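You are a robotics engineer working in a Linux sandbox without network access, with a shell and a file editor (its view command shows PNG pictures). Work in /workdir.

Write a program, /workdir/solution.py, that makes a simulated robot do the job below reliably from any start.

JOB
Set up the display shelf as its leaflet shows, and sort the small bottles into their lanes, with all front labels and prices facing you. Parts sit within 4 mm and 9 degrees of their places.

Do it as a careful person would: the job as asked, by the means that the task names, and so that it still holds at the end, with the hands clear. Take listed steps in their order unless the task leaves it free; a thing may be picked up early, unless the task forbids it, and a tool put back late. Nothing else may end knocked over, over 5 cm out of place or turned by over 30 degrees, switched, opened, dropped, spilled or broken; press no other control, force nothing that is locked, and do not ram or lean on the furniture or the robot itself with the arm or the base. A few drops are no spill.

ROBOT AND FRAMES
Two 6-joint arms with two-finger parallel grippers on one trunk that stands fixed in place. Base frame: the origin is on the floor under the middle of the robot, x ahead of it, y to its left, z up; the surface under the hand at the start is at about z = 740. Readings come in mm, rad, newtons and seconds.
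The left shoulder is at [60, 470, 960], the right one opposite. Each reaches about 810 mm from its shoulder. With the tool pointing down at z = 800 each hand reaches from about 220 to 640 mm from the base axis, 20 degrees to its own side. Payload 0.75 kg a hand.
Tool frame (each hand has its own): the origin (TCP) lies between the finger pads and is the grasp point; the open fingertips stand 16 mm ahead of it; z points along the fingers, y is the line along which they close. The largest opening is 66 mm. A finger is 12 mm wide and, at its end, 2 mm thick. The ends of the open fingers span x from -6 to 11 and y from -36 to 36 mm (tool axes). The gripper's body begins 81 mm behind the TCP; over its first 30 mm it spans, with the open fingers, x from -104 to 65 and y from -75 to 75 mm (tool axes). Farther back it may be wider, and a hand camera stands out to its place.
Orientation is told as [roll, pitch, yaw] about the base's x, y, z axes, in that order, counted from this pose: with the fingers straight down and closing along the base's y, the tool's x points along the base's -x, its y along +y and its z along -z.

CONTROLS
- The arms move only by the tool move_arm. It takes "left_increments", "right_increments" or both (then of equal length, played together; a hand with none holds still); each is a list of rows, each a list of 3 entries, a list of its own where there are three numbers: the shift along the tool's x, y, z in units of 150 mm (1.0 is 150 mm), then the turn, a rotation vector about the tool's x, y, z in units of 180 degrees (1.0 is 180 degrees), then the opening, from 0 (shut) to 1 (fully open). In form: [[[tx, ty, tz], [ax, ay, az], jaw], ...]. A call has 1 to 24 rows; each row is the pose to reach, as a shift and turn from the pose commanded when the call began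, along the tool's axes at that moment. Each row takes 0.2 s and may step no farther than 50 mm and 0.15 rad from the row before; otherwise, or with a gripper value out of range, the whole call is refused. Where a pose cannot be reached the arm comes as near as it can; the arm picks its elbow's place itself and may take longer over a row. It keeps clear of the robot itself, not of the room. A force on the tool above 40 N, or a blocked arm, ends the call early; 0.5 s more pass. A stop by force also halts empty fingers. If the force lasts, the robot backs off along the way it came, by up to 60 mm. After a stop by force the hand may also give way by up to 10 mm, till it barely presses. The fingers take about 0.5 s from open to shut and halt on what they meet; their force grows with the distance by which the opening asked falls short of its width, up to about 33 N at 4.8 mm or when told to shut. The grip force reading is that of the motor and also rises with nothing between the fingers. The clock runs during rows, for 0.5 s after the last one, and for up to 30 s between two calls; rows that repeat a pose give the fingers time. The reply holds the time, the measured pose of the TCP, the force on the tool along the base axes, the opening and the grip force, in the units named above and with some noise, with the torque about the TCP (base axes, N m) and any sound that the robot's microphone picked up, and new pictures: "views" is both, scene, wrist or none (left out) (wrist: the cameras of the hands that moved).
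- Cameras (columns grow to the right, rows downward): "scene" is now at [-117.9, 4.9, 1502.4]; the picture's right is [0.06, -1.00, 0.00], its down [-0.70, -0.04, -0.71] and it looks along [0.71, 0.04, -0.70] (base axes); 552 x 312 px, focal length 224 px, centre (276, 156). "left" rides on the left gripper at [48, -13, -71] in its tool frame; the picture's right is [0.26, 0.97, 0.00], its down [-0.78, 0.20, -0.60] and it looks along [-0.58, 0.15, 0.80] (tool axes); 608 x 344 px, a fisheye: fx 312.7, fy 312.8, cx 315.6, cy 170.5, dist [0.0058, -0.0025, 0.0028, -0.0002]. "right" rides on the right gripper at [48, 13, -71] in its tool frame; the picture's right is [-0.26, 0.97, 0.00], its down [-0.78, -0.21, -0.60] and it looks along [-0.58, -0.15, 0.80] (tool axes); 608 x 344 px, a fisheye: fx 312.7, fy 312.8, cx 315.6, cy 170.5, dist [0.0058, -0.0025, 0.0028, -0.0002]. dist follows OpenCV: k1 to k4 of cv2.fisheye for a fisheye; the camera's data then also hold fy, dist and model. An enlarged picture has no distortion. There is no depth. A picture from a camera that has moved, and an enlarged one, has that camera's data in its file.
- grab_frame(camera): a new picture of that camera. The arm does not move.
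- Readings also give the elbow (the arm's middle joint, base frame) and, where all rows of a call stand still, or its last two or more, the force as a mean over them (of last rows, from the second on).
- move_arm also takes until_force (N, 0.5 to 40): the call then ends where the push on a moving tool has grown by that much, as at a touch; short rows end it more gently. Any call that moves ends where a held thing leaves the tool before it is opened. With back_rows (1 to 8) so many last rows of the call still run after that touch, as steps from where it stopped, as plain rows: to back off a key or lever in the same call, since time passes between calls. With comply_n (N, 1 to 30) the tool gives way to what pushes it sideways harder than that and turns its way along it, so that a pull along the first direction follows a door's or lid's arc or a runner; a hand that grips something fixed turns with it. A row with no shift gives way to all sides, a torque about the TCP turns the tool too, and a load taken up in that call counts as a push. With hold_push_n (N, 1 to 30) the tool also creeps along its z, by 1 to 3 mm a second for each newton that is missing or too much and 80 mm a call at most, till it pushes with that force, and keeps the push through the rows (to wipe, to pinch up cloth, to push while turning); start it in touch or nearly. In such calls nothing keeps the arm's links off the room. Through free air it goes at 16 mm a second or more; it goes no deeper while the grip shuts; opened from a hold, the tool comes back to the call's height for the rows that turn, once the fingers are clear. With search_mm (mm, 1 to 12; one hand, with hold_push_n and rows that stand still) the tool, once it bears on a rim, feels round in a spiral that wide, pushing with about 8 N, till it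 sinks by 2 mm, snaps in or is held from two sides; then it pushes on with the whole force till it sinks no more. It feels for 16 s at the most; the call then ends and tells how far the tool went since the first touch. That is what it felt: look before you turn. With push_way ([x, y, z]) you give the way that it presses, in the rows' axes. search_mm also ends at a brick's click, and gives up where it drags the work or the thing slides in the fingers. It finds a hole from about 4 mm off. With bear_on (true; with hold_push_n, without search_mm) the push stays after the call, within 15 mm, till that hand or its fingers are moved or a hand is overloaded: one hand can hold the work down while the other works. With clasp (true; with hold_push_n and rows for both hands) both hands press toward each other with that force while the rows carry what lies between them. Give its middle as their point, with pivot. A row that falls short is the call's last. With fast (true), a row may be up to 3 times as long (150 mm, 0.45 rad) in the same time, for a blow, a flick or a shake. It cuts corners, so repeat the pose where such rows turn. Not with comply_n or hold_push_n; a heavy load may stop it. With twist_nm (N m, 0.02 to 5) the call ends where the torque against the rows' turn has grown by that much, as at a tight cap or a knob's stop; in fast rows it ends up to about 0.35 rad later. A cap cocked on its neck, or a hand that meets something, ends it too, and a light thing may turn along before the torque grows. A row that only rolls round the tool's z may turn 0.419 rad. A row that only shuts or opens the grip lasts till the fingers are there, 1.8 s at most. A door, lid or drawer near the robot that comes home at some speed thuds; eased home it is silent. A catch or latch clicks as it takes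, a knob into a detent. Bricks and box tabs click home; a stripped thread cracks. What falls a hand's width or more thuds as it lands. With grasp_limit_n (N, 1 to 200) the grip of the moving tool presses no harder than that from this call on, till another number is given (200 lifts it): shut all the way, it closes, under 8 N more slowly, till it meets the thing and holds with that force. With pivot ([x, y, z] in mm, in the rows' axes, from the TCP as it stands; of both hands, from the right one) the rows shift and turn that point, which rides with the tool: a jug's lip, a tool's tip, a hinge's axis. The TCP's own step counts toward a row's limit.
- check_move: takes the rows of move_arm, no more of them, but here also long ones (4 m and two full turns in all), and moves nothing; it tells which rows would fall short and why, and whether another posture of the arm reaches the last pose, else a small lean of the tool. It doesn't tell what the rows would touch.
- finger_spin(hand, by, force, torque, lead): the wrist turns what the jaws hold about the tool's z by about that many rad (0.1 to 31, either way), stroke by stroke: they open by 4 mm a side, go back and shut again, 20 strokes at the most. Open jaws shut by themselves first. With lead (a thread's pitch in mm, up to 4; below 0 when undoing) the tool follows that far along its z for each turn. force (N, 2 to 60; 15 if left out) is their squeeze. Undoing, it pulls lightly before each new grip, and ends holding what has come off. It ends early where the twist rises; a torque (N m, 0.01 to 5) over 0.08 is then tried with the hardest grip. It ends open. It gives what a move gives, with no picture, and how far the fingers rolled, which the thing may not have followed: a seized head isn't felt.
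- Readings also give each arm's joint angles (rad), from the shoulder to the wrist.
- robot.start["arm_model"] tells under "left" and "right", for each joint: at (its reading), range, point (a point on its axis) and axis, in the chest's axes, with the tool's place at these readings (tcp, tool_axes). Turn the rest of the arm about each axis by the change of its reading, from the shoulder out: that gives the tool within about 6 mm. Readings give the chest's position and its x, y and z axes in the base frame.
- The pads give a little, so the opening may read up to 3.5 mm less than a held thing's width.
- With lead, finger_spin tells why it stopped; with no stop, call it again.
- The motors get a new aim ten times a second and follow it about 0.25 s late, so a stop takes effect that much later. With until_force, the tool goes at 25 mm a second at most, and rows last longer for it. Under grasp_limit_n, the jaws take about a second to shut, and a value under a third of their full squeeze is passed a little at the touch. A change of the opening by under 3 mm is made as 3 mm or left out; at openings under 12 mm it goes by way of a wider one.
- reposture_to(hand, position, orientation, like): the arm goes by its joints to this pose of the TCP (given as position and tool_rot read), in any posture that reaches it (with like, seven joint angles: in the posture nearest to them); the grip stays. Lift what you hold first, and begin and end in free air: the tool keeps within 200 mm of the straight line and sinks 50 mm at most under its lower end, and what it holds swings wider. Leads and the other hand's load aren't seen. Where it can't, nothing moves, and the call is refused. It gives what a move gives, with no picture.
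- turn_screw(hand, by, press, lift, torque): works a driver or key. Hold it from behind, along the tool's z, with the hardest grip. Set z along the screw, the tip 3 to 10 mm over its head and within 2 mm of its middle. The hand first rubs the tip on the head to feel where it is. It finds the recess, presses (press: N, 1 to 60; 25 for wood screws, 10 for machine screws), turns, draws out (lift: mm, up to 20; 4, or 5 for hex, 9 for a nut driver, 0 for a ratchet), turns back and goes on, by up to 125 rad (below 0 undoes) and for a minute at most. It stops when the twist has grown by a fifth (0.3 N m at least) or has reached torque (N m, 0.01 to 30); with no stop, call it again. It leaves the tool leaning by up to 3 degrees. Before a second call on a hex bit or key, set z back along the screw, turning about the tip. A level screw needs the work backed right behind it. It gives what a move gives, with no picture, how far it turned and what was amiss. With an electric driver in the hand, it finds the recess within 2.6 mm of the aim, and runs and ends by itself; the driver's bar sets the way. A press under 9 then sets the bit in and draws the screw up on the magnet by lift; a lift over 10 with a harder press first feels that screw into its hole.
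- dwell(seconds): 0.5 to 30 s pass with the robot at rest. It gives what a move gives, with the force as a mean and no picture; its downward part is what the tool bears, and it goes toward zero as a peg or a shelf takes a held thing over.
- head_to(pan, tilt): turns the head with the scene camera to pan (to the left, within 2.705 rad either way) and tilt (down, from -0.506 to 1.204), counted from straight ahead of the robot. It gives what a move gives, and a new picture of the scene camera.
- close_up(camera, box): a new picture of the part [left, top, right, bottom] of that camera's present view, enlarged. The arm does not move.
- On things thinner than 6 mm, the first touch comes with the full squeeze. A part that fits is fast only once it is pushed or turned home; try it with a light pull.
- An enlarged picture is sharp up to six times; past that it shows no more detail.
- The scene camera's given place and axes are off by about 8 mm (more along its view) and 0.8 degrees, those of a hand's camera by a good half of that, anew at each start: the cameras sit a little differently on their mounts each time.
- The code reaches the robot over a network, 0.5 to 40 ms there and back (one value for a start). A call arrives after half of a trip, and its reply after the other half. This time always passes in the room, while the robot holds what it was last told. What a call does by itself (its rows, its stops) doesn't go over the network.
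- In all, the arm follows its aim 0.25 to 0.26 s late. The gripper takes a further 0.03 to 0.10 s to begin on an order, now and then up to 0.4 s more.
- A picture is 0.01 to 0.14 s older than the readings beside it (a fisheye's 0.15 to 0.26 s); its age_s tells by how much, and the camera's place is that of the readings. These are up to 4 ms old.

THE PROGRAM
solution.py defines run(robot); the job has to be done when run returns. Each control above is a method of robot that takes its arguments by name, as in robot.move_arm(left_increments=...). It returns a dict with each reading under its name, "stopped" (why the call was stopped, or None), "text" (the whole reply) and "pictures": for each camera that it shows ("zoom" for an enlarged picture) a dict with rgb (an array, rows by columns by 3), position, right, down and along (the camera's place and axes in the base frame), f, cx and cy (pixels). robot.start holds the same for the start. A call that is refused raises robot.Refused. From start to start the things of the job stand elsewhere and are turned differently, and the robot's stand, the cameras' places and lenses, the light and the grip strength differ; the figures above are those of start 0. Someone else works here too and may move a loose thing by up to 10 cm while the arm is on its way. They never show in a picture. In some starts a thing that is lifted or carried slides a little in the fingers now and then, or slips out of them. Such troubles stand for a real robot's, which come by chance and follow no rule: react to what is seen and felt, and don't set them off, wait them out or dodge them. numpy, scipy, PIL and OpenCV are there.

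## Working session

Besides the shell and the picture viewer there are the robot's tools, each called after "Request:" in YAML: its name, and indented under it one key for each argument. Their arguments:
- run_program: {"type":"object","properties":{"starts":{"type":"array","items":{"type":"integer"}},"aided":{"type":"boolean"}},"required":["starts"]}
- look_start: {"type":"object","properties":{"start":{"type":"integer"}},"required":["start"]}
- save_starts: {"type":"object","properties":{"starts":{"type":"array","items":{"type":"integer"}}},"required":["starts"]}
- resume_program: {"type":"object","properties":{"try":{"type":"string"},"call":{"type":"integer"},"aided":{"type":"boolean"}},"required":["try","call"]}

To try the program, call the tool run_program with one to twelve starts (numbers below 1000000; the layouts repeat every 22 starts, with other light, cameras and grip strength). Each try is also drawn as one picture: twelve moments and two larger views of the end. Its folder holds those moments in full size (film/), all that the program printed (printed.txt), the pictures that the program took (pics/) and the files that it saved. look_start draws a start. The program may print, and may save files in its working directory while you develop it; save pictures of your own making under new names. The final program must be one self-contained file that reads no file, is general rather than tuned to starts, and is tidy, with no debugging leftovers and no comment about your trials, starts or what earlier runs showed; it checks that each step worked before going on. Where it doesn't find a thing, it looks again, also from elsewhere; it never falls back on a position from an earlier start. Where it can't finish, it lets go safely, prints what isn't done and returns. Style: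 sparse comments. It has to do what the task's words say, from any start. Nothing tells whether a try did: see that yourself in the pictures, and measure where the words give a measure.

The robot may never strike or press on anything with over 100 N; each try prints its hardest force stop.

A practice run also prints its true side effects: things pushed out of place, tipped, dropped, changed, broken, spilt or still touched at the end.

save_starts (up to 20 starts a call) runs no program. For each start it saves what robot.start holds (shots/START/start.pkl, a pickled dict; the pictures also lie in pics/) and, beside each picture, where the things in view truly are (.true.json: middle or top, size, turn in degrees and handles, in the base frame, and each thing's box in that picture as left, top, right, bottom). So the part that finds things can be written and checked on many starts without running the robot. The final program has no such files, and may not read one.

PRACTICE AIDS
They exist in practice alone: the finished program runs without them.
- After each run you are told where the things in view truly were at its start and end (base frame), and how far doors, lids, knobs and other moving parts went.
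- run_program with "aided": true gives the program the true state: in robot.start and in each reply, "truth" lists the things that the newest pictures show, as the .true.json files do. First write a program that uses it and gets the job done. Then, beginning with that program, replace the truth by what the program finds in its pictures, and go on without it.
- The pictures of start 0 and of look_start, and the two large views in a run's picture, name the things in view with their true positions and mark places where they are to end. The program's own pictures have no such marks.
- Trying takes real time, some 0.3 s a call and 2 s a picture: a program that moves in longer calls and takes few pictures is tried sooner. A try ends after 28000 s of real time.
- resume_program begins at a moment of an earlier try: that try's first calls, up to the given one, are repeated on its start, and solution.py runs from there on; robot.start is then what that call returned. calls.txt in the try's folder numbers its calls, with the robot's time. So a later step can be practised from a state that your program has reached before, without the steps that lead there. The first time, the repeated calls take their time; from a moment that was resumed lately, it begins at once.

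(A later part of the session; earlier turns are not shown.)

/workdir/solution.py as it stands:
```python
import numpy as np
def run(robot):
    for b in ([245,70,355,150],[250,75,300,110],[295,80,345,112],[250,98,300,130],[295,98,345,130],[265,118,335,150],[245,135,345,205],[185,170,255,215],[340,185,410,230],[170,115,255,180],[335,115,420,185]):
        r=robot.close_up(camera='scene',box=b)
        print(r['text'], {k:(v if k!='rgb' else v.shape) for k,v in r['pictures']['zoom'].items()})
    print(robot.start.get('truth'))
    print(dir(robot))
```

Request:
run_program:
  starts: [3]
  aided: true

```text
start 3: the program ran to its end; ended at 0 s after 11 calls; force stops 0; side effects: none; picture: runs/003_start3/film.png
truly, at the start (base frame, mm): lane divider middle [336.0, 259.0, 775.0], turned -92.0 degrees; lane divider middle [370.0, 258.0, 775.0], turned -92.0 degrees; lane divider middle [404.0, 256.0, 775.0], turned -92.0 degrees; front guard middle [637.0, -8.0, 768.0], turned -93.0 degrees; toilet cleaner ticket middle [349.0, -389.0, 771.0], turned -105.0 degrees; bathroom cleaner ticket middle [328.0, -284.0, 771.0], turned -105.0 degrees; bleach ticket middle [303.0, -377.0, 771.0], turned -105.0 degrees; floor cleaner ticket middle [374.0, -297.0, 771.0], turned -105.0 degrees; small bleach bottle middle [520.0, 421.0, 837.0], turned 53.0 degrees; small toilet cleaner bottle middle [523.0, 335.0, 829.0], turned -79.0 degrees; small floor cleaner bottle middle [527.0, 245.0, 829.0], turned 85.0 degrees; small bathroom cleaner bottle middle [598.0, 425.0, 829.0], turned -101.0 degrees; small toilet cleaner bottle middle [602.0, 336.0, 829.0], turned 108.0 degrees; small bleach bottle middle [605.0, 249.0, 837.0], turned -157.0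 degrees; small bathroom cleaner bottle middle [532.0, -282.0, 829.0], turned 96.0 degrees; small floor cleaner bottle middle [532.0, -370.0, 829.0], turned -100.0 degrees
truly, at the end (base frame, mm): lane divider middle [336.0, 259.0, 775.0], turned -92.0 degrees; lane divider middle [370.0, 258.0, 775.0], turned -92.0 degrees; lane divider middle [404.0, 256.0, 775.0], turned -92.0 degrees; front guard middle [637.0, -8.0, 768.0], turned -93.0 degrees; toilet cleaner ticket middle [349.0, -389.0, 771.0], turned -105.0 degrees; bathroom cleaner ticket middle [328.0, -284.0, 771.0], turned -105.0 degrees; bleach ticket middle [303.0, -377.0, 771.0], turned -105.0 degrees; floor cleaner ticket middle [374.0, -297.0, 771.0], turned -105.0 degrees; small bleach bottle middle [520.0, 421.0, 837.0], turned 53.0 degrees; small toilet cleaner bottle middle [523.0, 335.0, 829.0], turned -79.0 degrees; small floor cleaner bottle middle [527.0, 245.0, 829.0], turned 85.0 degrees; small bathroom cleaner bottle middle [598.0, 425.0, 829.0], turned -101.0 degrees; small toilet cleaner bottle middle [602.0, 336.0, 829.0], turned 108.0 degrees; small bleach bottle middle [605.0, 249.0, 837.0], turned -157.0 degrees; small bathroom cleaner bottle middle [532.0, -282.0, 829.0], turned 96.0 degrees; small floor cleaner bottle middle [532.0, -370.0, 829.0], turned -100.0 degrees
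_z': [748.0, 803.0]}, {'name': 'front guard', 'centre': [637.0, -8.0, 768.0], 'size': [322.0, 4.0, 40.0], 'yaw': -93.0, 'tilt': 0, 'foot_top_z': [748.0, 788.0]}, {'name': 'toilet cleaner ticket', 'centre': [349.0, -389.0, 771.0], 'size': [64.0, 4.0, 46.0], 'yaw': -105.0, 'tilt': 0, 'foot_top_z': [748.0, 794.0]}, {'name': 'bathroom cleaner ticket', 'centre': [328.0, -284.0, 771.0], 'size': [64.0, 4.0, 46.0], 'yaw': -105.0, 'tilt': 0, 'foot_top_z': [748.0, 794.0]}, {'name': 'bleach ticket', 'centre': [303.0, -377.0, 771.0], 'size': [64.0, 4.0, 46.0], 'yaw': -105.0, 'tilt': 0, 'foot_top_z': [748.0, 794.0]}, {'name': 'floor cleaner ticket', 'centre': [374.0, -297.0, 771.0], 'size': [64.0, 4.0, 46.0], 'yaw': -105.0, 'tilt': 0, 'foot_top_z': [748.0, 794.0]}, {'name': 'small bleach bottle', 'centre': [520.0, 421.0, 837.0], 'size': [47.0, 47.0, 186.0], 'yaw': 53.0, 'tilt': 0, 'foot_top_z': [744.0, 930.0]}, {'name': 'small toilet cleaner bottle', 'centre': [523.0, 335.0, 829.0], 'size': [62.0, 40.0, 170.0], 'yaw': -79.0, 'tilt': 0, 'foot_top_z': [744.0, 913.0]}, {'name': 'small floor cleaner bottle', 'centre': [527.0, 245.0, 829.0], 'size': [65.0, 41.0, 171.0], 'yaw': 85.0, 'tilt': 0, 'foot_top_z': [744.0, 915.0]}, {'name': 'small bathroom cleaner bottle', 'centre': [598.0, 425.0, 829.0], 'size': [60.0, 38.0, 170.0], 'yaw': -101.0, 'tilt': 0, 'foot_top_z': [744.0, 914.0]}, {'name': 'small toilet cleaner bottle', 'centre': [602.0, 336.0, 829.0], 'size': [62.0, 40.0, 170.0], 'yaw': 108.0, 'tilt': 0, 'foot_top_z': [744.0, 913.0]}, {'name': 'small bleach bottle', 'centre': [605.0, 249.0, 837.0], 'size': [47.0, 47.0, 186.0], 'yaw': -157.0, 'tilt': 0, 'foot_top_z': [744.0, 930.0]}, {'name': 'small bathroom cleaner bottle', 'centre': [532.0, -282.0, 829.0], 'size': [60.0, 38.0, 170.0],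 'yaw': 96.0, 'tilt': 0, 'foot_top_z': [744.0, 914.0]}, {'name': 'small floor cleaner bottle', 'centre': [532.0, -370.0, 829.0], 'size': [65.0, 41.0, 171.0], 'yaw': -100.0, 'tilt': 0, 'foot_top_z': [744.0, 915.0]}]
['Refused', '__class__', '__copy__', '__deepcopy__', '__delattr__', '__dict__', '__dir__', '__doc__', '__eq__', '__firstlineno__', '__format__', '__ge__', '__getattr__', '__getattribute__', '__getstate__', '__gt__', '__hash__', '__init__', '__init_subclass__', '__le__', '__lt__', '__module__', '__ne__', '__new__', '__reduce__', '__reduce_ex__', '__repr__', '__setattr__', '__sizeof__', '__static_attributes__', '__str__', '__subclasshook__', '__weakref__', '_answer', '_n', 'start']
```

```bash
cd /workdir; ls -R runs/003_start3; head -c 2500 runs/003_start3/printed.txt; cat runs/003_start3/calls.txt
cat > mont.py <<'E'
import sys
from PIL import Image, ImageDraw
def mont(files,out,cols=3,scale=1.0,label=True):
    ims=[Image.open(f).convert('RGB') if isinstance(f,str) else Image.fromarray(f) for f in files]
    ims=[i.resize((int(i.width*scale),int(i.height*scale)),Image.LANCZOS) for i in ims]
    w=max(i.width for i in ims);h=max(i.height for i in ims)
    rows=(len(ims)+cols-1)//cols
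    W=Image.new('RGB',(w*cols,h*rows))
    for k,i in enumerate(ims):
        if label and isinstance(files[k],str): ImageDraw.Draw(i).text((3,3),files[k].split('/')[-1],fill=(255,0,255))
        W.paste(i,(w*(k%cols),h*(k//cols)))
    W.save(out)
if __name__=='__main__':
    mont(sys.argv[4:],sys.argv[1],int(sys.argv[2]),float(sys.argv[3]))
E
python3 mont.py m.png 2 1 $(ls runs/003_start3/pics/*zoom*.png | head -6); python3 mont.py m1.png 2 1 $(ls runs/003_start3/pics/*zoom*.png | tail -5)
```

```text
runs/003_start3:
calls.txt
film
film.png
pics
printed.txt
solution.py

runs/003_start3/film:
00_0s.png
01_0s.png
02_0s.png
03_0s.png
04_0s.png
05_0s.png
06_0s.png
07_0s.png
08_0s.png
09_0s.png
10_0s.png
11_0s.png

runs/003_start3/pics:
000_left.json
000_left.png
000_right.json
000_right.png
000_scene.json
000_scene.png
001_zoom.json
001_zoom.png
002_zoom.json
002_zoom.png
003_zoom.json
003_zoom.png
004_zoom.json
004_zoom.png
005_zoom.json
005_zoom.png
006_zoom.json
006_zoom.png
007_zoom.json
007_zoom.png
008_zoom.json
008_zoom.png
009_zoom.json
009_zoom.png
010_zoom.json
010_zoom.png
011_zoom.json
011_zoom.png
3.90 times; it has an f, cx and cy of its own {'position': array([-120.1,    5.5, 1499. ]), 'right': array([ 0.063, -0.998,  0.   ]), 'down': array([-0.7269, -0.0459, -0.6852]), 'along': array([ 0.6839,  0.0432, -0.7283]), 'f': 875.5, 'cx': 182.4, 'cy': 335.4, 'age_s': 0.026, 'rgb': (312, 552, 3)}
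8.91 times; it has an f, cx and cy of its own {'position': array([-120.1,    5.5, 1499. ]), 'right': array([ 0.063, -0.998,  0.   ]), 'down': array([-0.7269, -0.0459, -0.6852]), 'along': array([ 0.6839,  0.0432, -0.7283]), 'f': 2001.2, 'cx': 284.9, 'cy': 722.1, 'age_s': 0.036, 'rgb': (312, 552, 3)}
9.75 times; it has an f, cx and cy of its own {'position': array([-120.1,    5.5, 1499. ]), 'right': array([ 0.063, -0.998,  0.   ]), 'down': array([-0.7269, -0.0459, -0.6852]), 'along': array([ 0.6839,  0.0432, -0.7283]), 'f': 2188.8, 'cx': -153.0, 'cy': 741.0, 'age_s': 0.056, 'rgb': (312, 552, 3)}
9.75 times; it has an f, cx and cy of its own {'position': array([-120.1,    5.5, 1499. ]), 'right': array([ 0.063, -0.998,  0.   ]), 'down': array([-0.7269, -0.0459, -0.6852]), 'along': array([ 0.6839,  0.0432, -0.7283]), 'f': 2188.8, 'cx': 285.8, 'cy': 565.5, 'age_s': 0.033, 'rgb': (312, 552, 3)}
9.75 times; it has an f, cx and cy of its own {'position': array([-120.1,    5.5, 1499. ]), 'right': array([ 0.063, -0.998,  0.   ]), 'down': array([-0.7269, -0.0459, -0.6852]), 'along': array([ 0.6839,  0.0432, -0.7283]), 'f': 2188.8, 'cx': -153.0, 'cy': 565.5, 'age_s': 0.043, 'rgb': (312, 552, 3)}
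7.89 times; it has an f, cx and cy of its own {'position': array([-120.1,    5.5, 1499. ]), 'right': array([ 0.063, -0.998,  0.   ]), 'down': array([-0.7269, -0.0459, -0.6852]), 'along': array([ 0.6839,  0.0432, -0.7283]), 'f': 1770.3, 'cx': 86.7, 'cy': 329.5, 'age_s': 0.053, 'rgb': (312, 552, 3)}
4.46 times; it has an f, cx and cy of its own {'position': array([-120.1,    5.5, 1499. ]), 'right': array([ 0.063, -0.998,  0.   ]), 'down': array([-0.7269, -0.0459, -0.6852]), 'along': array([ 0.6839,  0.0432, -0.7283]), 'f': 1000.6, 'cx': 191.3, 'cy': 93.6, 'age_s': 0.04, 'rgb': (312, 552, 3)}
6.93 times; it has an f, cx and cy of its own {'position': array([-120.1,    5.5, 1499. ]), 'right': array([ 0.063, -0.998,  0.   ]), 'down': array([-0.7269, -0.0459, -0.6852]), 'along': array([ 0.6839,  0.0432, -0.7283]), 'f': 1556.5, 'cx': 664.3, 'cy': -97.1, 'age_s': 0.027, 'rgb': (312, 552, 3)}
6.93 times; it has an f, cx and cy of its own {'position': array([-120.1,    5.5, 1499. ]), 'right': a1 0.0 s close_up
2 0.0 s close_up
3 0.1 s close_up
4 0.1 s close_up
5 0.1 s close_up
6 0.1 s close_up
7 0.1 s close_up
8 0.1 s close_up
9 0.1 s close_up
10 0.1 s close_up
11 0.1 s close_up
```

View /workdir/m.png

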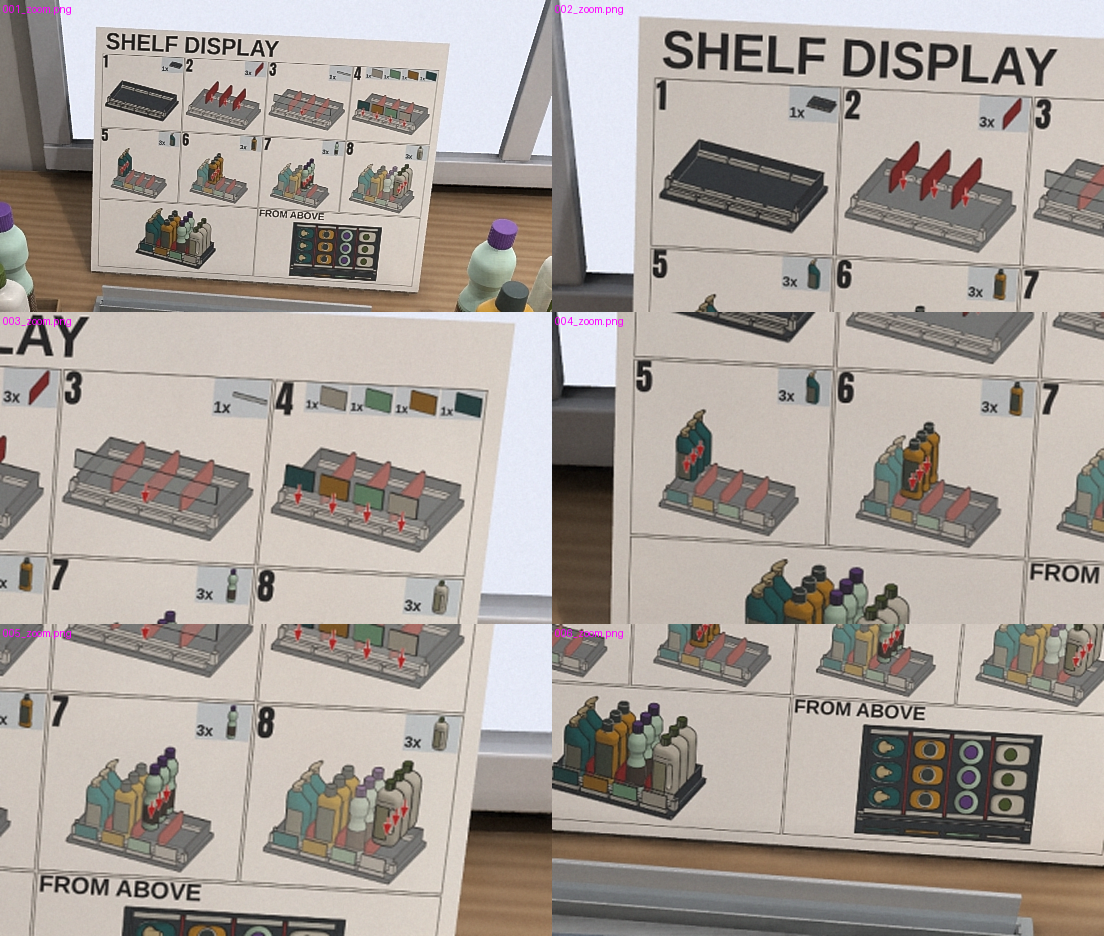

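View /workdir/m1.png

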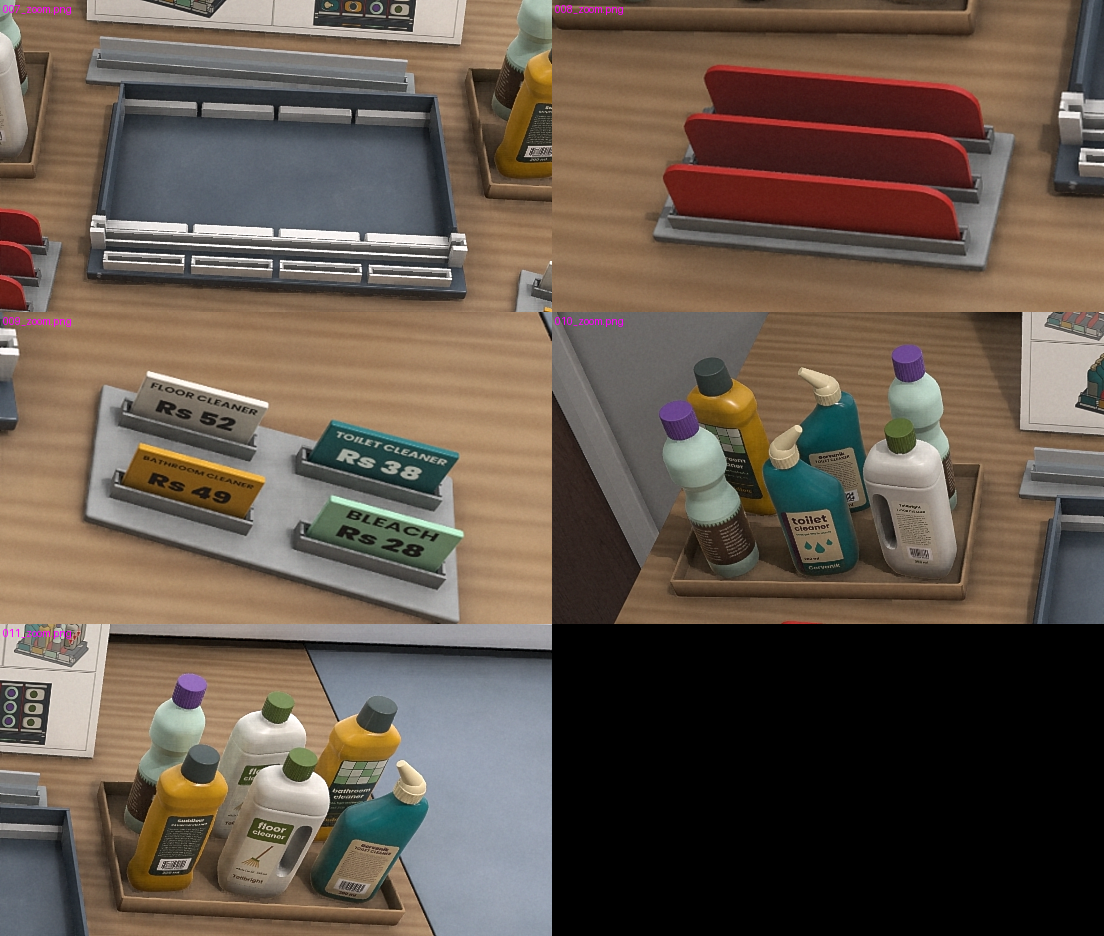

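View /workdir/runs/003_start3/film.png

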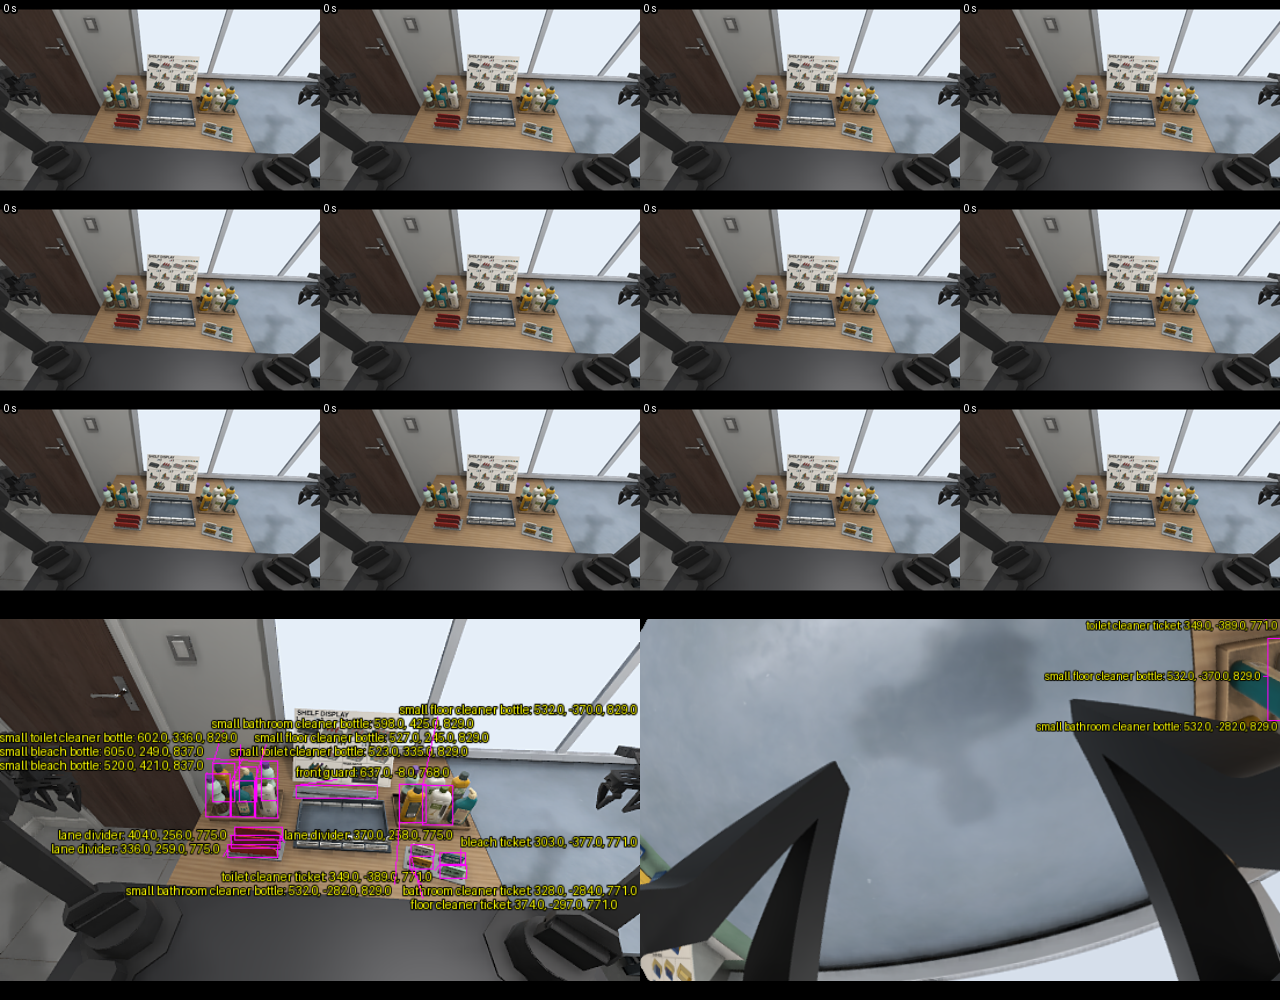

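```bash
cd /workdir; mkdir -p dev; cat > dev/base0.py <<'E'
import numpy as np, pickle, time, os
from scipy.spatial.transform import Rotation as Rot
R0=np.diag([-1.,1,-1])
def rpy(r,p,y): return Rot.from_euler('xyz',[r,p,y],degrees=True).as_matrix()@R0
class Rig:
    def __init__(s,robot):
        s.r=robot; s.last=robot.start; s.log=[('start',{},robot.start)]
        s.cmd={h:s.read(h) for h in('left','right')}
        s.jaw={'left':1.,'right':1.}
    def read(s,h):
        return np.array(s.last[h+'_position']),Rot.from_euler('xyz',s.last[h+'_tool_rot']).as_matrix()@R0
    def call(s,name,**k):
        t=time.time()
        r=getattr(s.r,name)(**k)
        if 'left_position' in r: s.last=r
        s.log.append((name,dict(k,cmd=dict(s.cmd),wall=time.time()-t),r)); return r
    def go(s,h,p,R,jaw=None,step=30,hold=0,**k):
        p=np.array(p,float)
        if jaw is not None: s.jaw[h]=jaw
        p0,Rc=s.cmd[h]
        d=Rc.T@(p-p0); w=Rot.from_matrix(Rc.T@R).as_rotvec()
        n=int(max(1,np.ceil(max(np.linalg.norm(d)/step,np.linalg.norm(w)/.14))))
        n=min(n,24-hold)
        rows=[[list(d*i/n/150),list(w*i/n/np.pi),s.jaw[h]] for i in list(range(1,n+1))+[n]*hold]
        s.cmd[h]=(p,R)
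        r=s.call('move_arm',**{h+'_increments':rows},**k)
        a,B=s.read(h)
        print(len(s.log)-1,h,p.round(1),'err',(a-p).round(1),Rot.from_matrix(B@R.T).as_rotvec(degrees=True).round(2),r['stopped'],r[h+'_force'],r[h+'_grip_width'],r['time'])
        return r
    def zoom(s,c,b): return s.call('close_up',camera=c,box=[int(x) for x in b])['pictures']['zoom']
    def save(s): pickle.dump(s.log,open('log.pkl','wb'))
E
cat dev/base0.py > solution.py; cat >> solution.py <<'E'
def run(robot):
    g=Rig(robot)
    try:
        r=g.go('left',*g.cmd['left']); print(r['text'])
        g.go('left',[312,500,1050],R0)
        g.go('left',[330,100,950],R0,views='both')
        g.zoom('left',[0,0,608,344])
        g.zoom('left',[150,20,450,190])
        g.go('left',[380,70,830],R0,views='both')
        g.zoom('left',[150,20,450,190])
        g.zoom('left',[150,120,450,290])
        g.zoom('scene',[220,120,340,210])
        r=g.go('left',[420,70,830],rpy(0,20,0),views='both'); print(r['text'])
        g.zoom('left',[150,20,450,190])
        g.zoom('left',[150,120,450,290])
        r=g.go('left',[530,70,830],rpy(-15,-15,0),views='both'); print(r['text'])
        g.zoom('left',[150,20,450,190])
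        g.zoom('left',[150,120,450,290])
        r=g.go('left',[420,160,830],rpy(0,0,-90),views='both'); print(r['text'])
        g.zoom('left',[150,20,450,190])
        g.zoom('left',[150,120,450,290])
        g.zoom('scene',[200,120,320,210])
        r=g.call('check_move',left_increments=[[[0,-1,0],[0,0,0],1],[[0,1,0],[0,0,0],1],[[0,2,0],[0,0,0],1]]); print(r)
        print([(l[0],round(l[1].get('wall',0),1)) for l in g.log])
    finally: g.save()
E
```

```text
(no output)
```

Request:
run_program:
  starts: [3]
  aided: true

```text
start 3: the program ran to its end; ended at 14 s after 20 calls; force stops 0; side effects: none; picture: runs/004_start3/film.png
truly, at the start (base frame, mm): lane divider middle [336.0, 259.0, 775.0], turned -92.0 degrees; lane divider middle [370.0, 258.0, 775.0], turned -92.0 degrees; lane divider middle [404.0, 256.0, 775.0], turned -92.0 degrees; front guard middle [637.0, -8.0, 768.0], turned -93.0 degrees; toilet cleaner ticket middle [349.0, -389.0, 771.0], turned -105.0 degrees; bathroom cleaner ticket middle [328.0, -284.0, 771.0], turned -105.0 degrees; bleach ticket middle [303.0, -377.0, 771.0], turned -105.0 degrees; floor cleaner ticket middle [374.0, -297.0, 771.0], turned -105.0 degrees; small bleach bottle middle [520.0, 421.0, 837.0], turned 53.0 degrees; small toilet cleaner bottle middle [523.0, 335.0, 829.0], turned -79.0 degrees; small floor cleaner bottle middle [527.0, 245.0, 829.0], turned 85.0 degrees; small bathroom cleaner bottle middle [598.0, 425.0, 829.0], turned -101.0 degrees; small toilet cleaner bottle middle [602.0, 336.0, 829.0], turned 108.0 degrees; small bleach bottle middle [605.0, 249.0, 837.0], turned -157.0 degrees; small bathroom cleaner bottle middle [532.0, -282.0, 829.0], turned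 96.0 degrees; small floor cleaner bottle middle [532.0, -370.0, 829.0], turned -100.0 degrees
truly, at the end (base frame, mm): lane divider middle [336.0, 259.0, 775.0], turned -92.0 degrees; lane divider middle [370.0, 258.0, 775.0], turned -92.0 degrees; lane divider middle [404.0, 256.0, 775.0], turned -92.0 degrees; front guard middle [637.0, -8.0, 768.0], turned -93.0 degrees; toilet cleaner ticket middle [349.0, -389.0, 771.0], turned -105.0 degrees; bathroom cleaner ticket middle [328.0, -284.0, 771.0], turned -105.0 degrees; bleach ticket middle [303.0, -377.0, 771.0], turned -105.0 degrees; floor cleaner ticket middle [374.0, -297.0, 771.0], turned -105.0 degrees; small bleach bottle middle [520.0, 421.0, 837.0], turned 53.0 degrees; small toilet cleaner bottle middle [523.0, 335.0, 829.0], turned -79.0 degrees; small floor cleaner bottle middle [527.0, 245.0, 829.0], turned 85.0 degrees; small bathroom cleaner bottle middle [598.0, 425.0, 829.0], turned -101.0 degrees; small toilet cleaner bottle middle [602.0, 336.0, 829.0], turned 108.0 degrees; small bleach bottle middle [605.0, 249.0, 837.0], turned -157.0 degrees; small bathroom cleaner bottle middle [532.0, -282.0, 829.0], turned 96.0 degrees; small floor cleaner bottle middle [532.0, -370.0, 829.0], turned -100.0 degrees
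 775.0], 'size': [160.0, 4.0, 55.0], 'yaw': -92.0, 'tilt': 0, 'foot_top_z': [748.0, 803.0]}, {'name': 'front guard', 'centre': [637.0, -8.0, 768.0], 'size': [322.0, 4.0, 40.0], 'yaw': -93.0, 'tilt': 0, 'foot_top_z': [748.0, 788.0]}, {'name': 'toilet cleaner ticket', 'centre': [349.0, -389.0, 771.0], 'size': [64.0, 4.0, 46.0], 'yaw': -105.0, 'tilt': 0, 'foot_top_z': [748.0, 794.0]}, {'name': 'bathroom cleaner ticket', 'centre': [328.0, -284.0, 771.0], 'size': [64.0, 4.0, 46.0], 'yaw': -105.0, 'tilt': 0, 'foot_top_z': [748.0, 794.0]}, {'name': 'bleach ticket', 'centre': [303.0, -377.0, 771.0], 'size': [64.0, 4.0, 46.0], 'yaw': -105.0, 'tilt': 0, 'foot_top_z': [748.0, 794.0]}, {'name': 'floor cleaner ticket', 'centre': [374.0, -297.0, 771.0], 'size': [64.0, 4.0, 46.0], 'yaw': -105.0, 'tilt': 0, 'foot_top_z': [748.0, 794.0]}, {'name': 'small bleach bottle', 'centre': [520.0, 421.0, 837.0], 'size': [47.0, 47.0, 186.0], 'yaw': 53.0, 'tilt': 0, 'foot_top_z': [744.0, 930.0]}, {'name': 'small toilet cleaner bottle', 'centre': [523.0, 335.0, 829.0], 'size': [62.0, 40.0, 170.0], 'yaw': -79.0, 'tilt': 0, 'foot_top_z': [744.0, 913.0]}, {'name': 'small floor cleaner bottle', 'centre': [527.0, 245.0, 829.0], 'size': [65.0, 41.0, 171.0], 'yaw': 85.0, 'tilt': 0, 'foot_top_z': [744.0, 915.0]}, {'name': 'small bathroom cleaner bottle', 'centre': [598.0, 425.0, 829.0], 'size': [60.0, 38.0, 170.0], 'yaw': -101.0, 'tilt': 0, 'foot_top_z': [744.0, 914.0]}, {'name': 'small toilet cleaner bottle', 'centre': [602.0, 336.0, 829.0], 'size': [62.0, 40.0, 170.0], 'yaw': 108.0, 'tilt': 0, 'foot_top_z': [744.0, 913.0]}, {'name': 'small bleach bottle', 'centre': [605.0, 249.0, 837.0], 'size': [47.0, 47.0, 186.0], 'yaw': -157.0, 'tilt': 0, 'foot_top_z': [744.0, 930.0]}, {'name': 'small bathroom cleaner bottle',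 'centre': [532.0, -282.0, 829.0], 'size': [60.0, 38.0, 170.0], 'yaw': 96.0, 'tilt': 0, 'foot_top_z': [744.0, 914.0]}, {'name': 'small floor cleaner bottle', 'centre': [532.0, -370.0, 829.0], 'size': [65.0, 41.0, 171.0], 'yaw': -100.0, 'tilt': 0, 'foot_top_z': [744.0, 915.0]}], 'pictures': {}}
[('start', 0), ('move_arm', 0.6), ('move_arm', 1.5), ('move_arm', 3.4), ('close_up', 0.9), ('close_up', 0.7), ('move_arm', 1.8), ('close_up', 0.7), ('close_up', 1.0), ('close_up', 0.4), ('move_arm', 1.6), ('close_up', 0.7), ('close_up', 0.6), ('move_arm', 1.9), ('close_up', 0.7), ('close_up', 0.7), ('move_arm', 3.1), ('close_up', 0.8), ('close_up', 0.8), ('close_up', 0.3), ('check_move', 0.1)]
```

```bash
cd /workdir; R=runs/004_start3; ls $R; cut -c1-700 $R/printed.txt | grep -v '^right\|^chest\|^head'; python3 mont.py m.png 3 1 $(ls $R/pics/*.png | grep -v 'scene\|000_'); cat $R/pics/005_zoom.json $R/pics/003_left.json
```

```text
calls.txt
film
film.png
log.pkl
pics
printed.txt
solution.py
1 left [312.4 728.2 985. ] err [ 0.3 -0.3 -0.1] [-0.11 -0.06  0.  ] None [3.2, 1.8, 1.1] 66.0 0.8
time: 0.8
left_position: [312.7, 727.9, 984.9]
left_tool_rot: [-0.023, 0.018, 0.002]
left_force: [3.2, 1.8, 1.1]
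left_mean force: [1.52, 1.27, 0.46]
left_ft_torque: [0.01, 0.12, 0.0]
left_grip_width: 66.0
left_finger_force: 0.1
left_joint angles: [-0.796, 0.054, 0.0, 1.759, 0.002, 1.358, -0.798]
left_elbow: [113.1, 524.0, 1256.0]
left joints allow a turn about the tool's z of: [2.269, -3.84]
2 left [ 312.  500. 1050.] err [-0.8 -0.6 -5.3] [ 0.29  0.8  -0.  ] None [0.8, 0.4, -4.6] 66.0 2.9
3 left [330. 100. 950.] err [ 0.   3.9 -9.1] [ 1.37 -0.12 -0.11] None [-6.1, 6.3, -0.9] 66.0 6.2
6 left [380.  70. 830.] err [-1.   8.7 -8.9] [1.6  0.23 0.11] None [-5.6, 6.9, 1.5] 66.0 7.8
10 left [420.  70. 830.] err [ 1.   7.5 -9.8] [ 1.78 -0.16  0.27] None [-10.5, 9.2, 1.4] 66.0 9.0
time: 9.0
left_position: [421.0, 77.5, 820.2]
left_tool_rot: [0.033, 0.346, 0.016]
left_force: [-10.5, 9.2, 1.4]
left_ft_torque: [-0.02, -0.1, -0.02]
left_grip_width: 66.0
left_finger_force: 0.0
left_joint angles: [0.749, 1.044, 0.0, 0.696, 0.213, 1.674, 0.75]
left_elbow: [272.1, 272.9, 1059.0]
left joints allow a turn about the tool's z of: [3.665, -2.269]
13 left [530.  70. 830.] err [ -4.    6.4 -26.5] [2.44 1.7  0.1 ] None [11.8, -9.7, -3.9] 66.0 10.6
time: 10.6
left_position: [526.0, 76.4, 803.5]
left_tool_rot: [-0.218, -0.232, -0.009]
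left_force: [11.8, -9.7, -3.9]
left_ft_torque: [0.04, 0.17, 0.03]
left_grip_width: 66.0
left_finger_force: 0.1
left_joint angles: [0.693, 0.881, 0.0, 1.07, 0.033, 0.874, 0.641]
left_elbow: [266.9, 298.0, 1105.1]
left joints allow a turn about the tool's z of: [3.665, -2.443]
16 left [420. 160. 830.] err [  2.    6.8 -15. ] [1.6  0.92 0.23] None [8.6, -5.4, -4.3] 66.0 13.5
time: 13.5
left_position: [422.0, 166.8, 815.0]
left_tool_rot: [-0.016, 0.028, -1.567]
left_force: [8.6, -5.4, -4.3]
left_ft_torque: [-0.15, -0.11, 0.08]
left_grip_width: 66.0
left_finger_force: 0.1
left_joint angles: [0.703, 0.616, 0.0, 1.501, -0.014, 1.054, -0.859]
left_elbow: [229.0, 327.0, 1171.1]
left joints allow a turn about the tool's z of: [2.094, -3.84]
{'stopped': None, 'text': 'left hand would fall short: row 3 (row 3: joint 2 at its end (1 is at the shoulder); short by 144.0 mm and 0.0 rad; no clear posture reaches the last pose from here)', 'left hand would fall short': 'row 3 (row 3: joint 2 at its end (1 is at the shoulder); short by 144.0 mm and 0.0 rad; no clear posture reaches the last pose from here)', 'truth': [{'name': 'lane divider', 'centre': [336.0, 259.0, 775.0], 'size': [160.0, 4.0, 55.0], 'yaw': -92.0, 'tilt': 0, 'foot_top_z': [748.0, 803.0]}, {'name': 'lane divider', 'centre': [370.0, 258.0, 775.0], 'size': [160.0, 4.0, 55.0], 'yaw': -92.0, 'tilt': 0, 'foot_top_z': [748.0, 803.0]}, {'name': 'lane divider', 'centre': [404.
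[('start', 0), ('move_arm', 0.6), ('move_arm', 1.5), ('move_arm', 3.4), ('close_up', 0.9), ('close_up', 0.7), ('move_arm', 1.8), ('close_up', 0.7), ('close_up', 1.0), ('close_up', 0.4), ('move_arm', 1.6), ('close_up', 0.7), ('close_up', 0.6), ('move_arm', 1.9), ('close_up', 0.7), ('close_up', 0.7), ('move_arm', 3.1), ('close_up', 0.8), ('close_up', 0.8), ('close_up', 0.3), ('check_move', 0.1)]
{"position": [281.4, 89.6, 1013.2], "right": [-0.2547, 0.9667, 0.0216], "down": [0.7749, 0.1907, 0.6027], "along": [0.5786, 0.1703, -0.7977], "f": 533.1, "cx": 341.3, "cy": 440.6, "age_s": 0.203}{"position": [281.3, 89.8, 1013.2], "right": [-0.2545, 0.9668, 0.0216], "down": [0.7749, 0.1906, 0.6027], "along": [0.5787, 0.1701, -0.7976], "f": 312.7, "cx": 315.6, "cy": 170.5, "fy": 312.8, "dist": [0.0058, -0.0025, 0.0028, -0.0002], "model": "fisheye", "age_s": 0.186}
```

View /workdir/m.png

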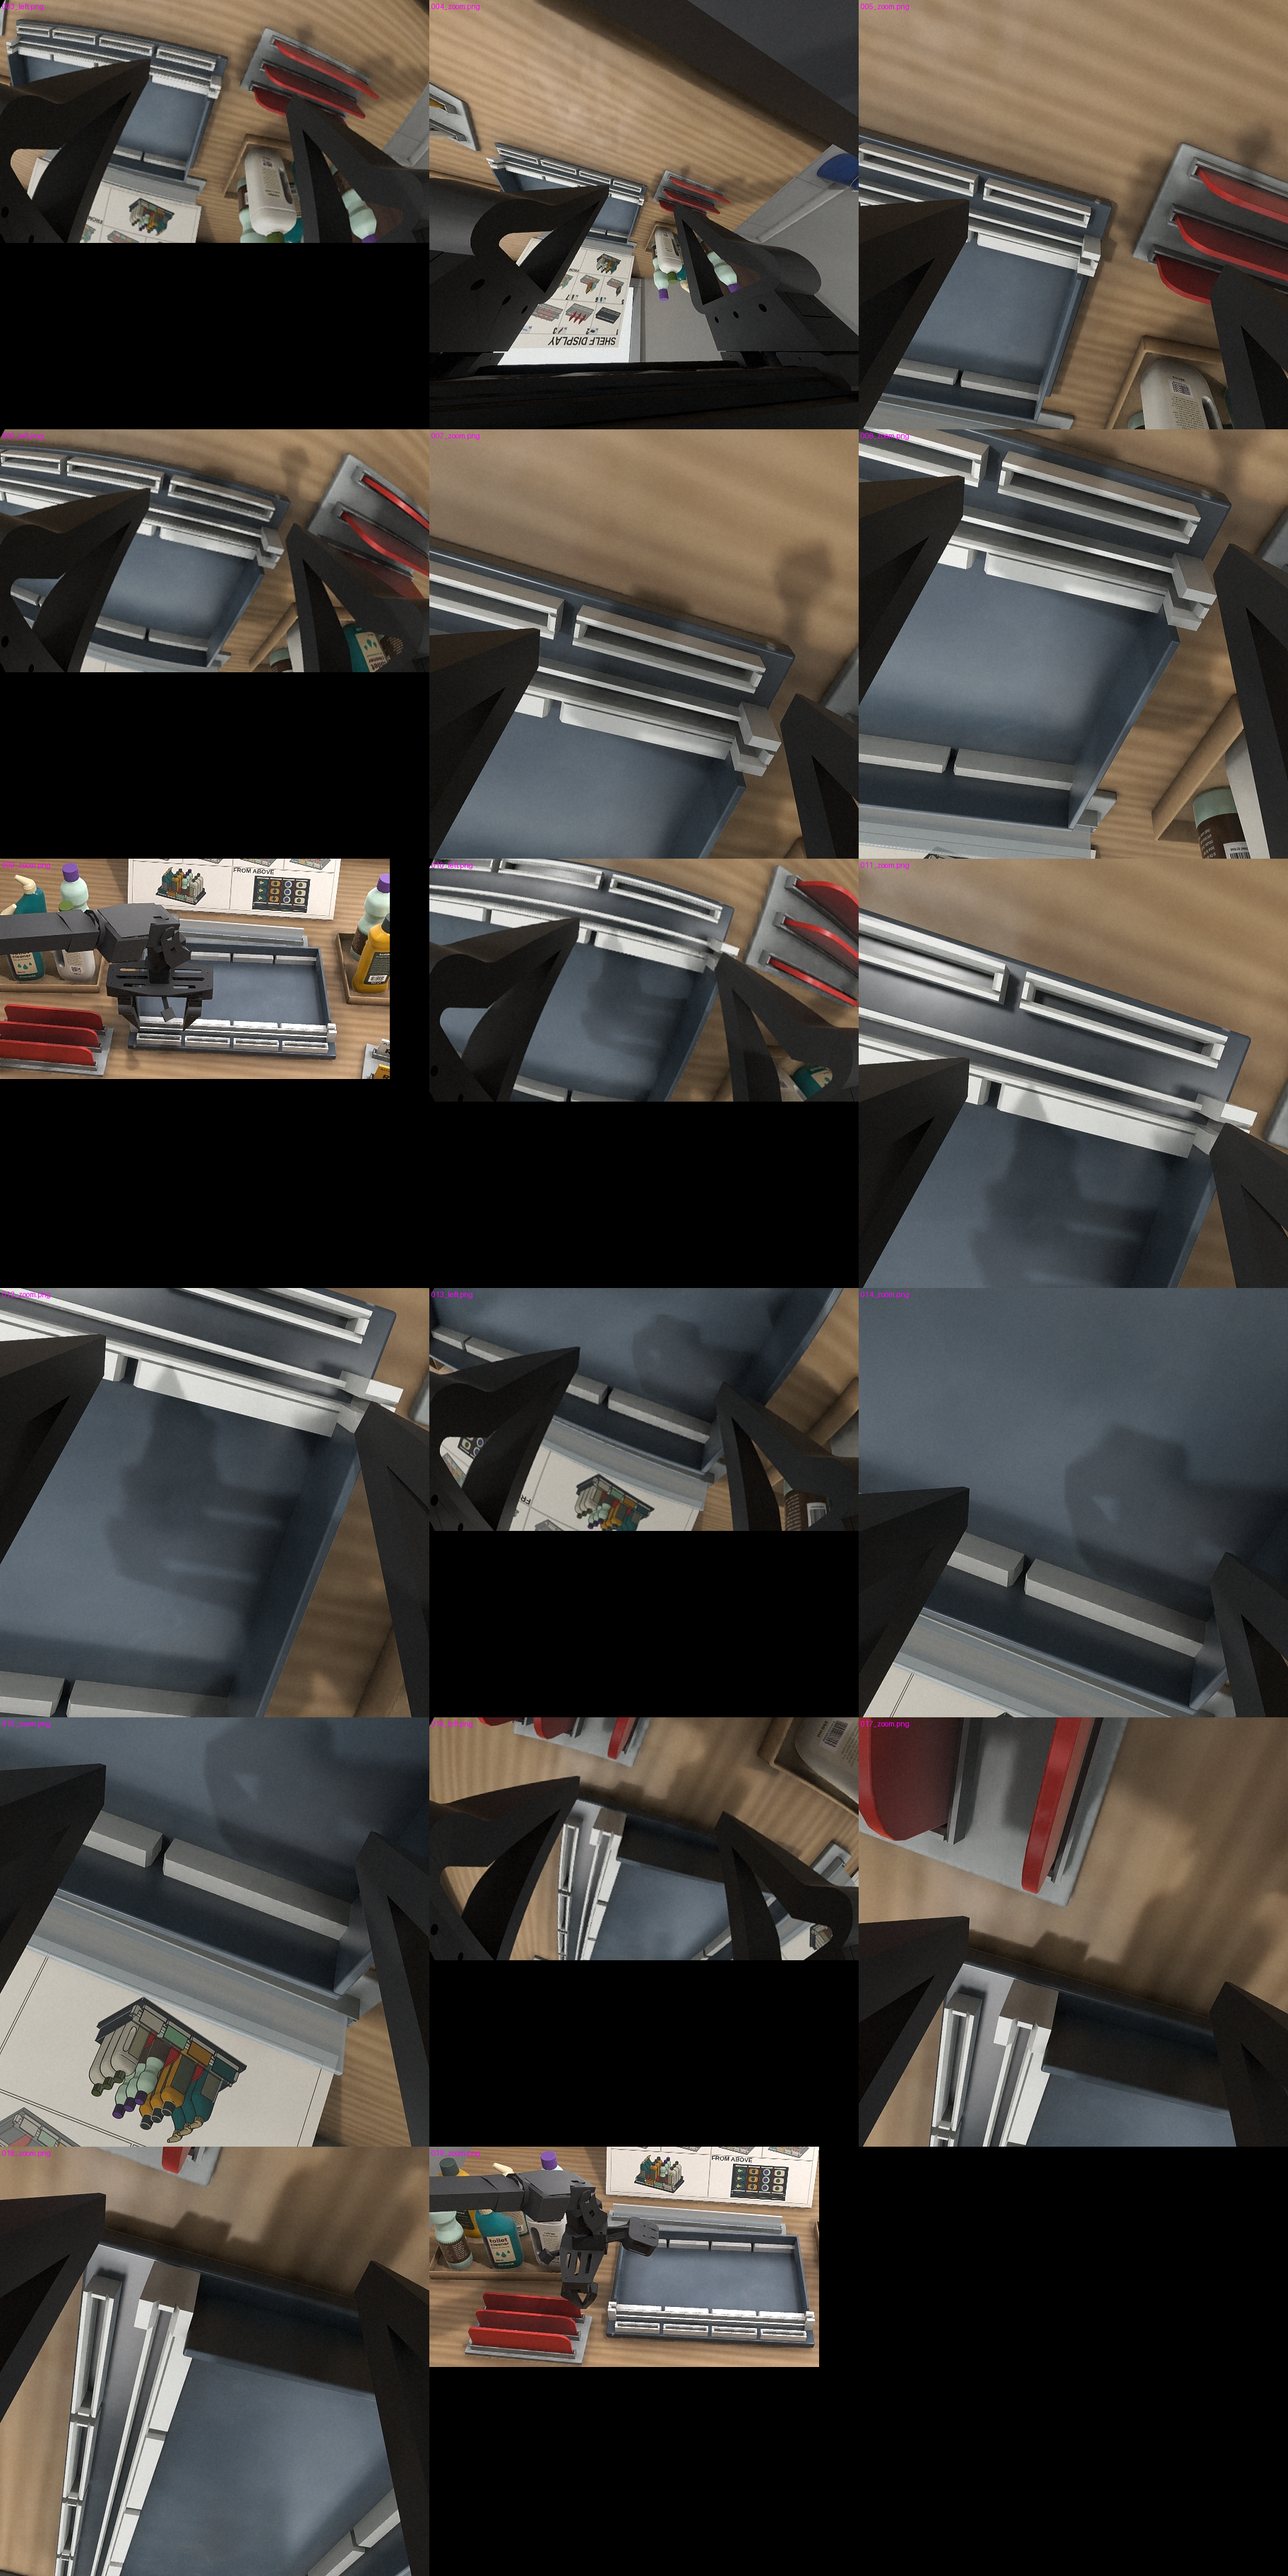

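```bash
cd /workdir; cat > crop.py <<'E'
import sys
from PIL import Image, ImageDraw
def crop(f,box,s,step=20,gamma=1):
    im=Image.open(f).convert('RGB') if isinstance(f,str) else Image.fromarray(f)
    if gamma!=1: im=im.point(lambda v:255*(v/255)**gamma)
    im=im.crop(box).resize((int((box[2]-box[0])*s),int((box[3]-box[1])*s)),Image.BICUBIC)
    d=ImageDraw.Draw(im)
    for x in range(-(-box[0]//step)*step,box[2],step):
        X=(x-box[0])*s; d.line([X,0,X,6],fill=(255,0,255)); d.text((X+1,6),str(x),fill=(255,0,255))
        for y in range(-(-box[1]//step)*step,box[3],step):
            Y=(y-box[1])*s; d.point([(X,Y),(X-1,Y),(X,Y-1),(X-1,Y-1)],fill=(0,255,0))
    for y in range(-(-box[1]//step)*step,box[3],step):
        Y=(y-box[1])*s; d.line([0,Y,6,Y],fill=(255,0,255)); d.text((7,Y-5),str(y),fill=(255,0,255))
    return im
if __name__=='__main__':
    a=sys.argv
    crop(a[1],[int(x) for x in a[2].split(',')],float(a[3]),int(a[5]) if len(a)>5 else 20).save(a[4])
E
python3 crop.py runs/003_start3/pics/007_zoom.png 70,20,490,312 3.5 m.png; python3 crop.py runs/004_start3/pics/008_zoom.png 130,0,550,330 3 m1.png;  python3 crop.py runs/004_start3/pics/018_zoom.png 70,110,350,450 3 m2.png
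```

```text
(no output)
```

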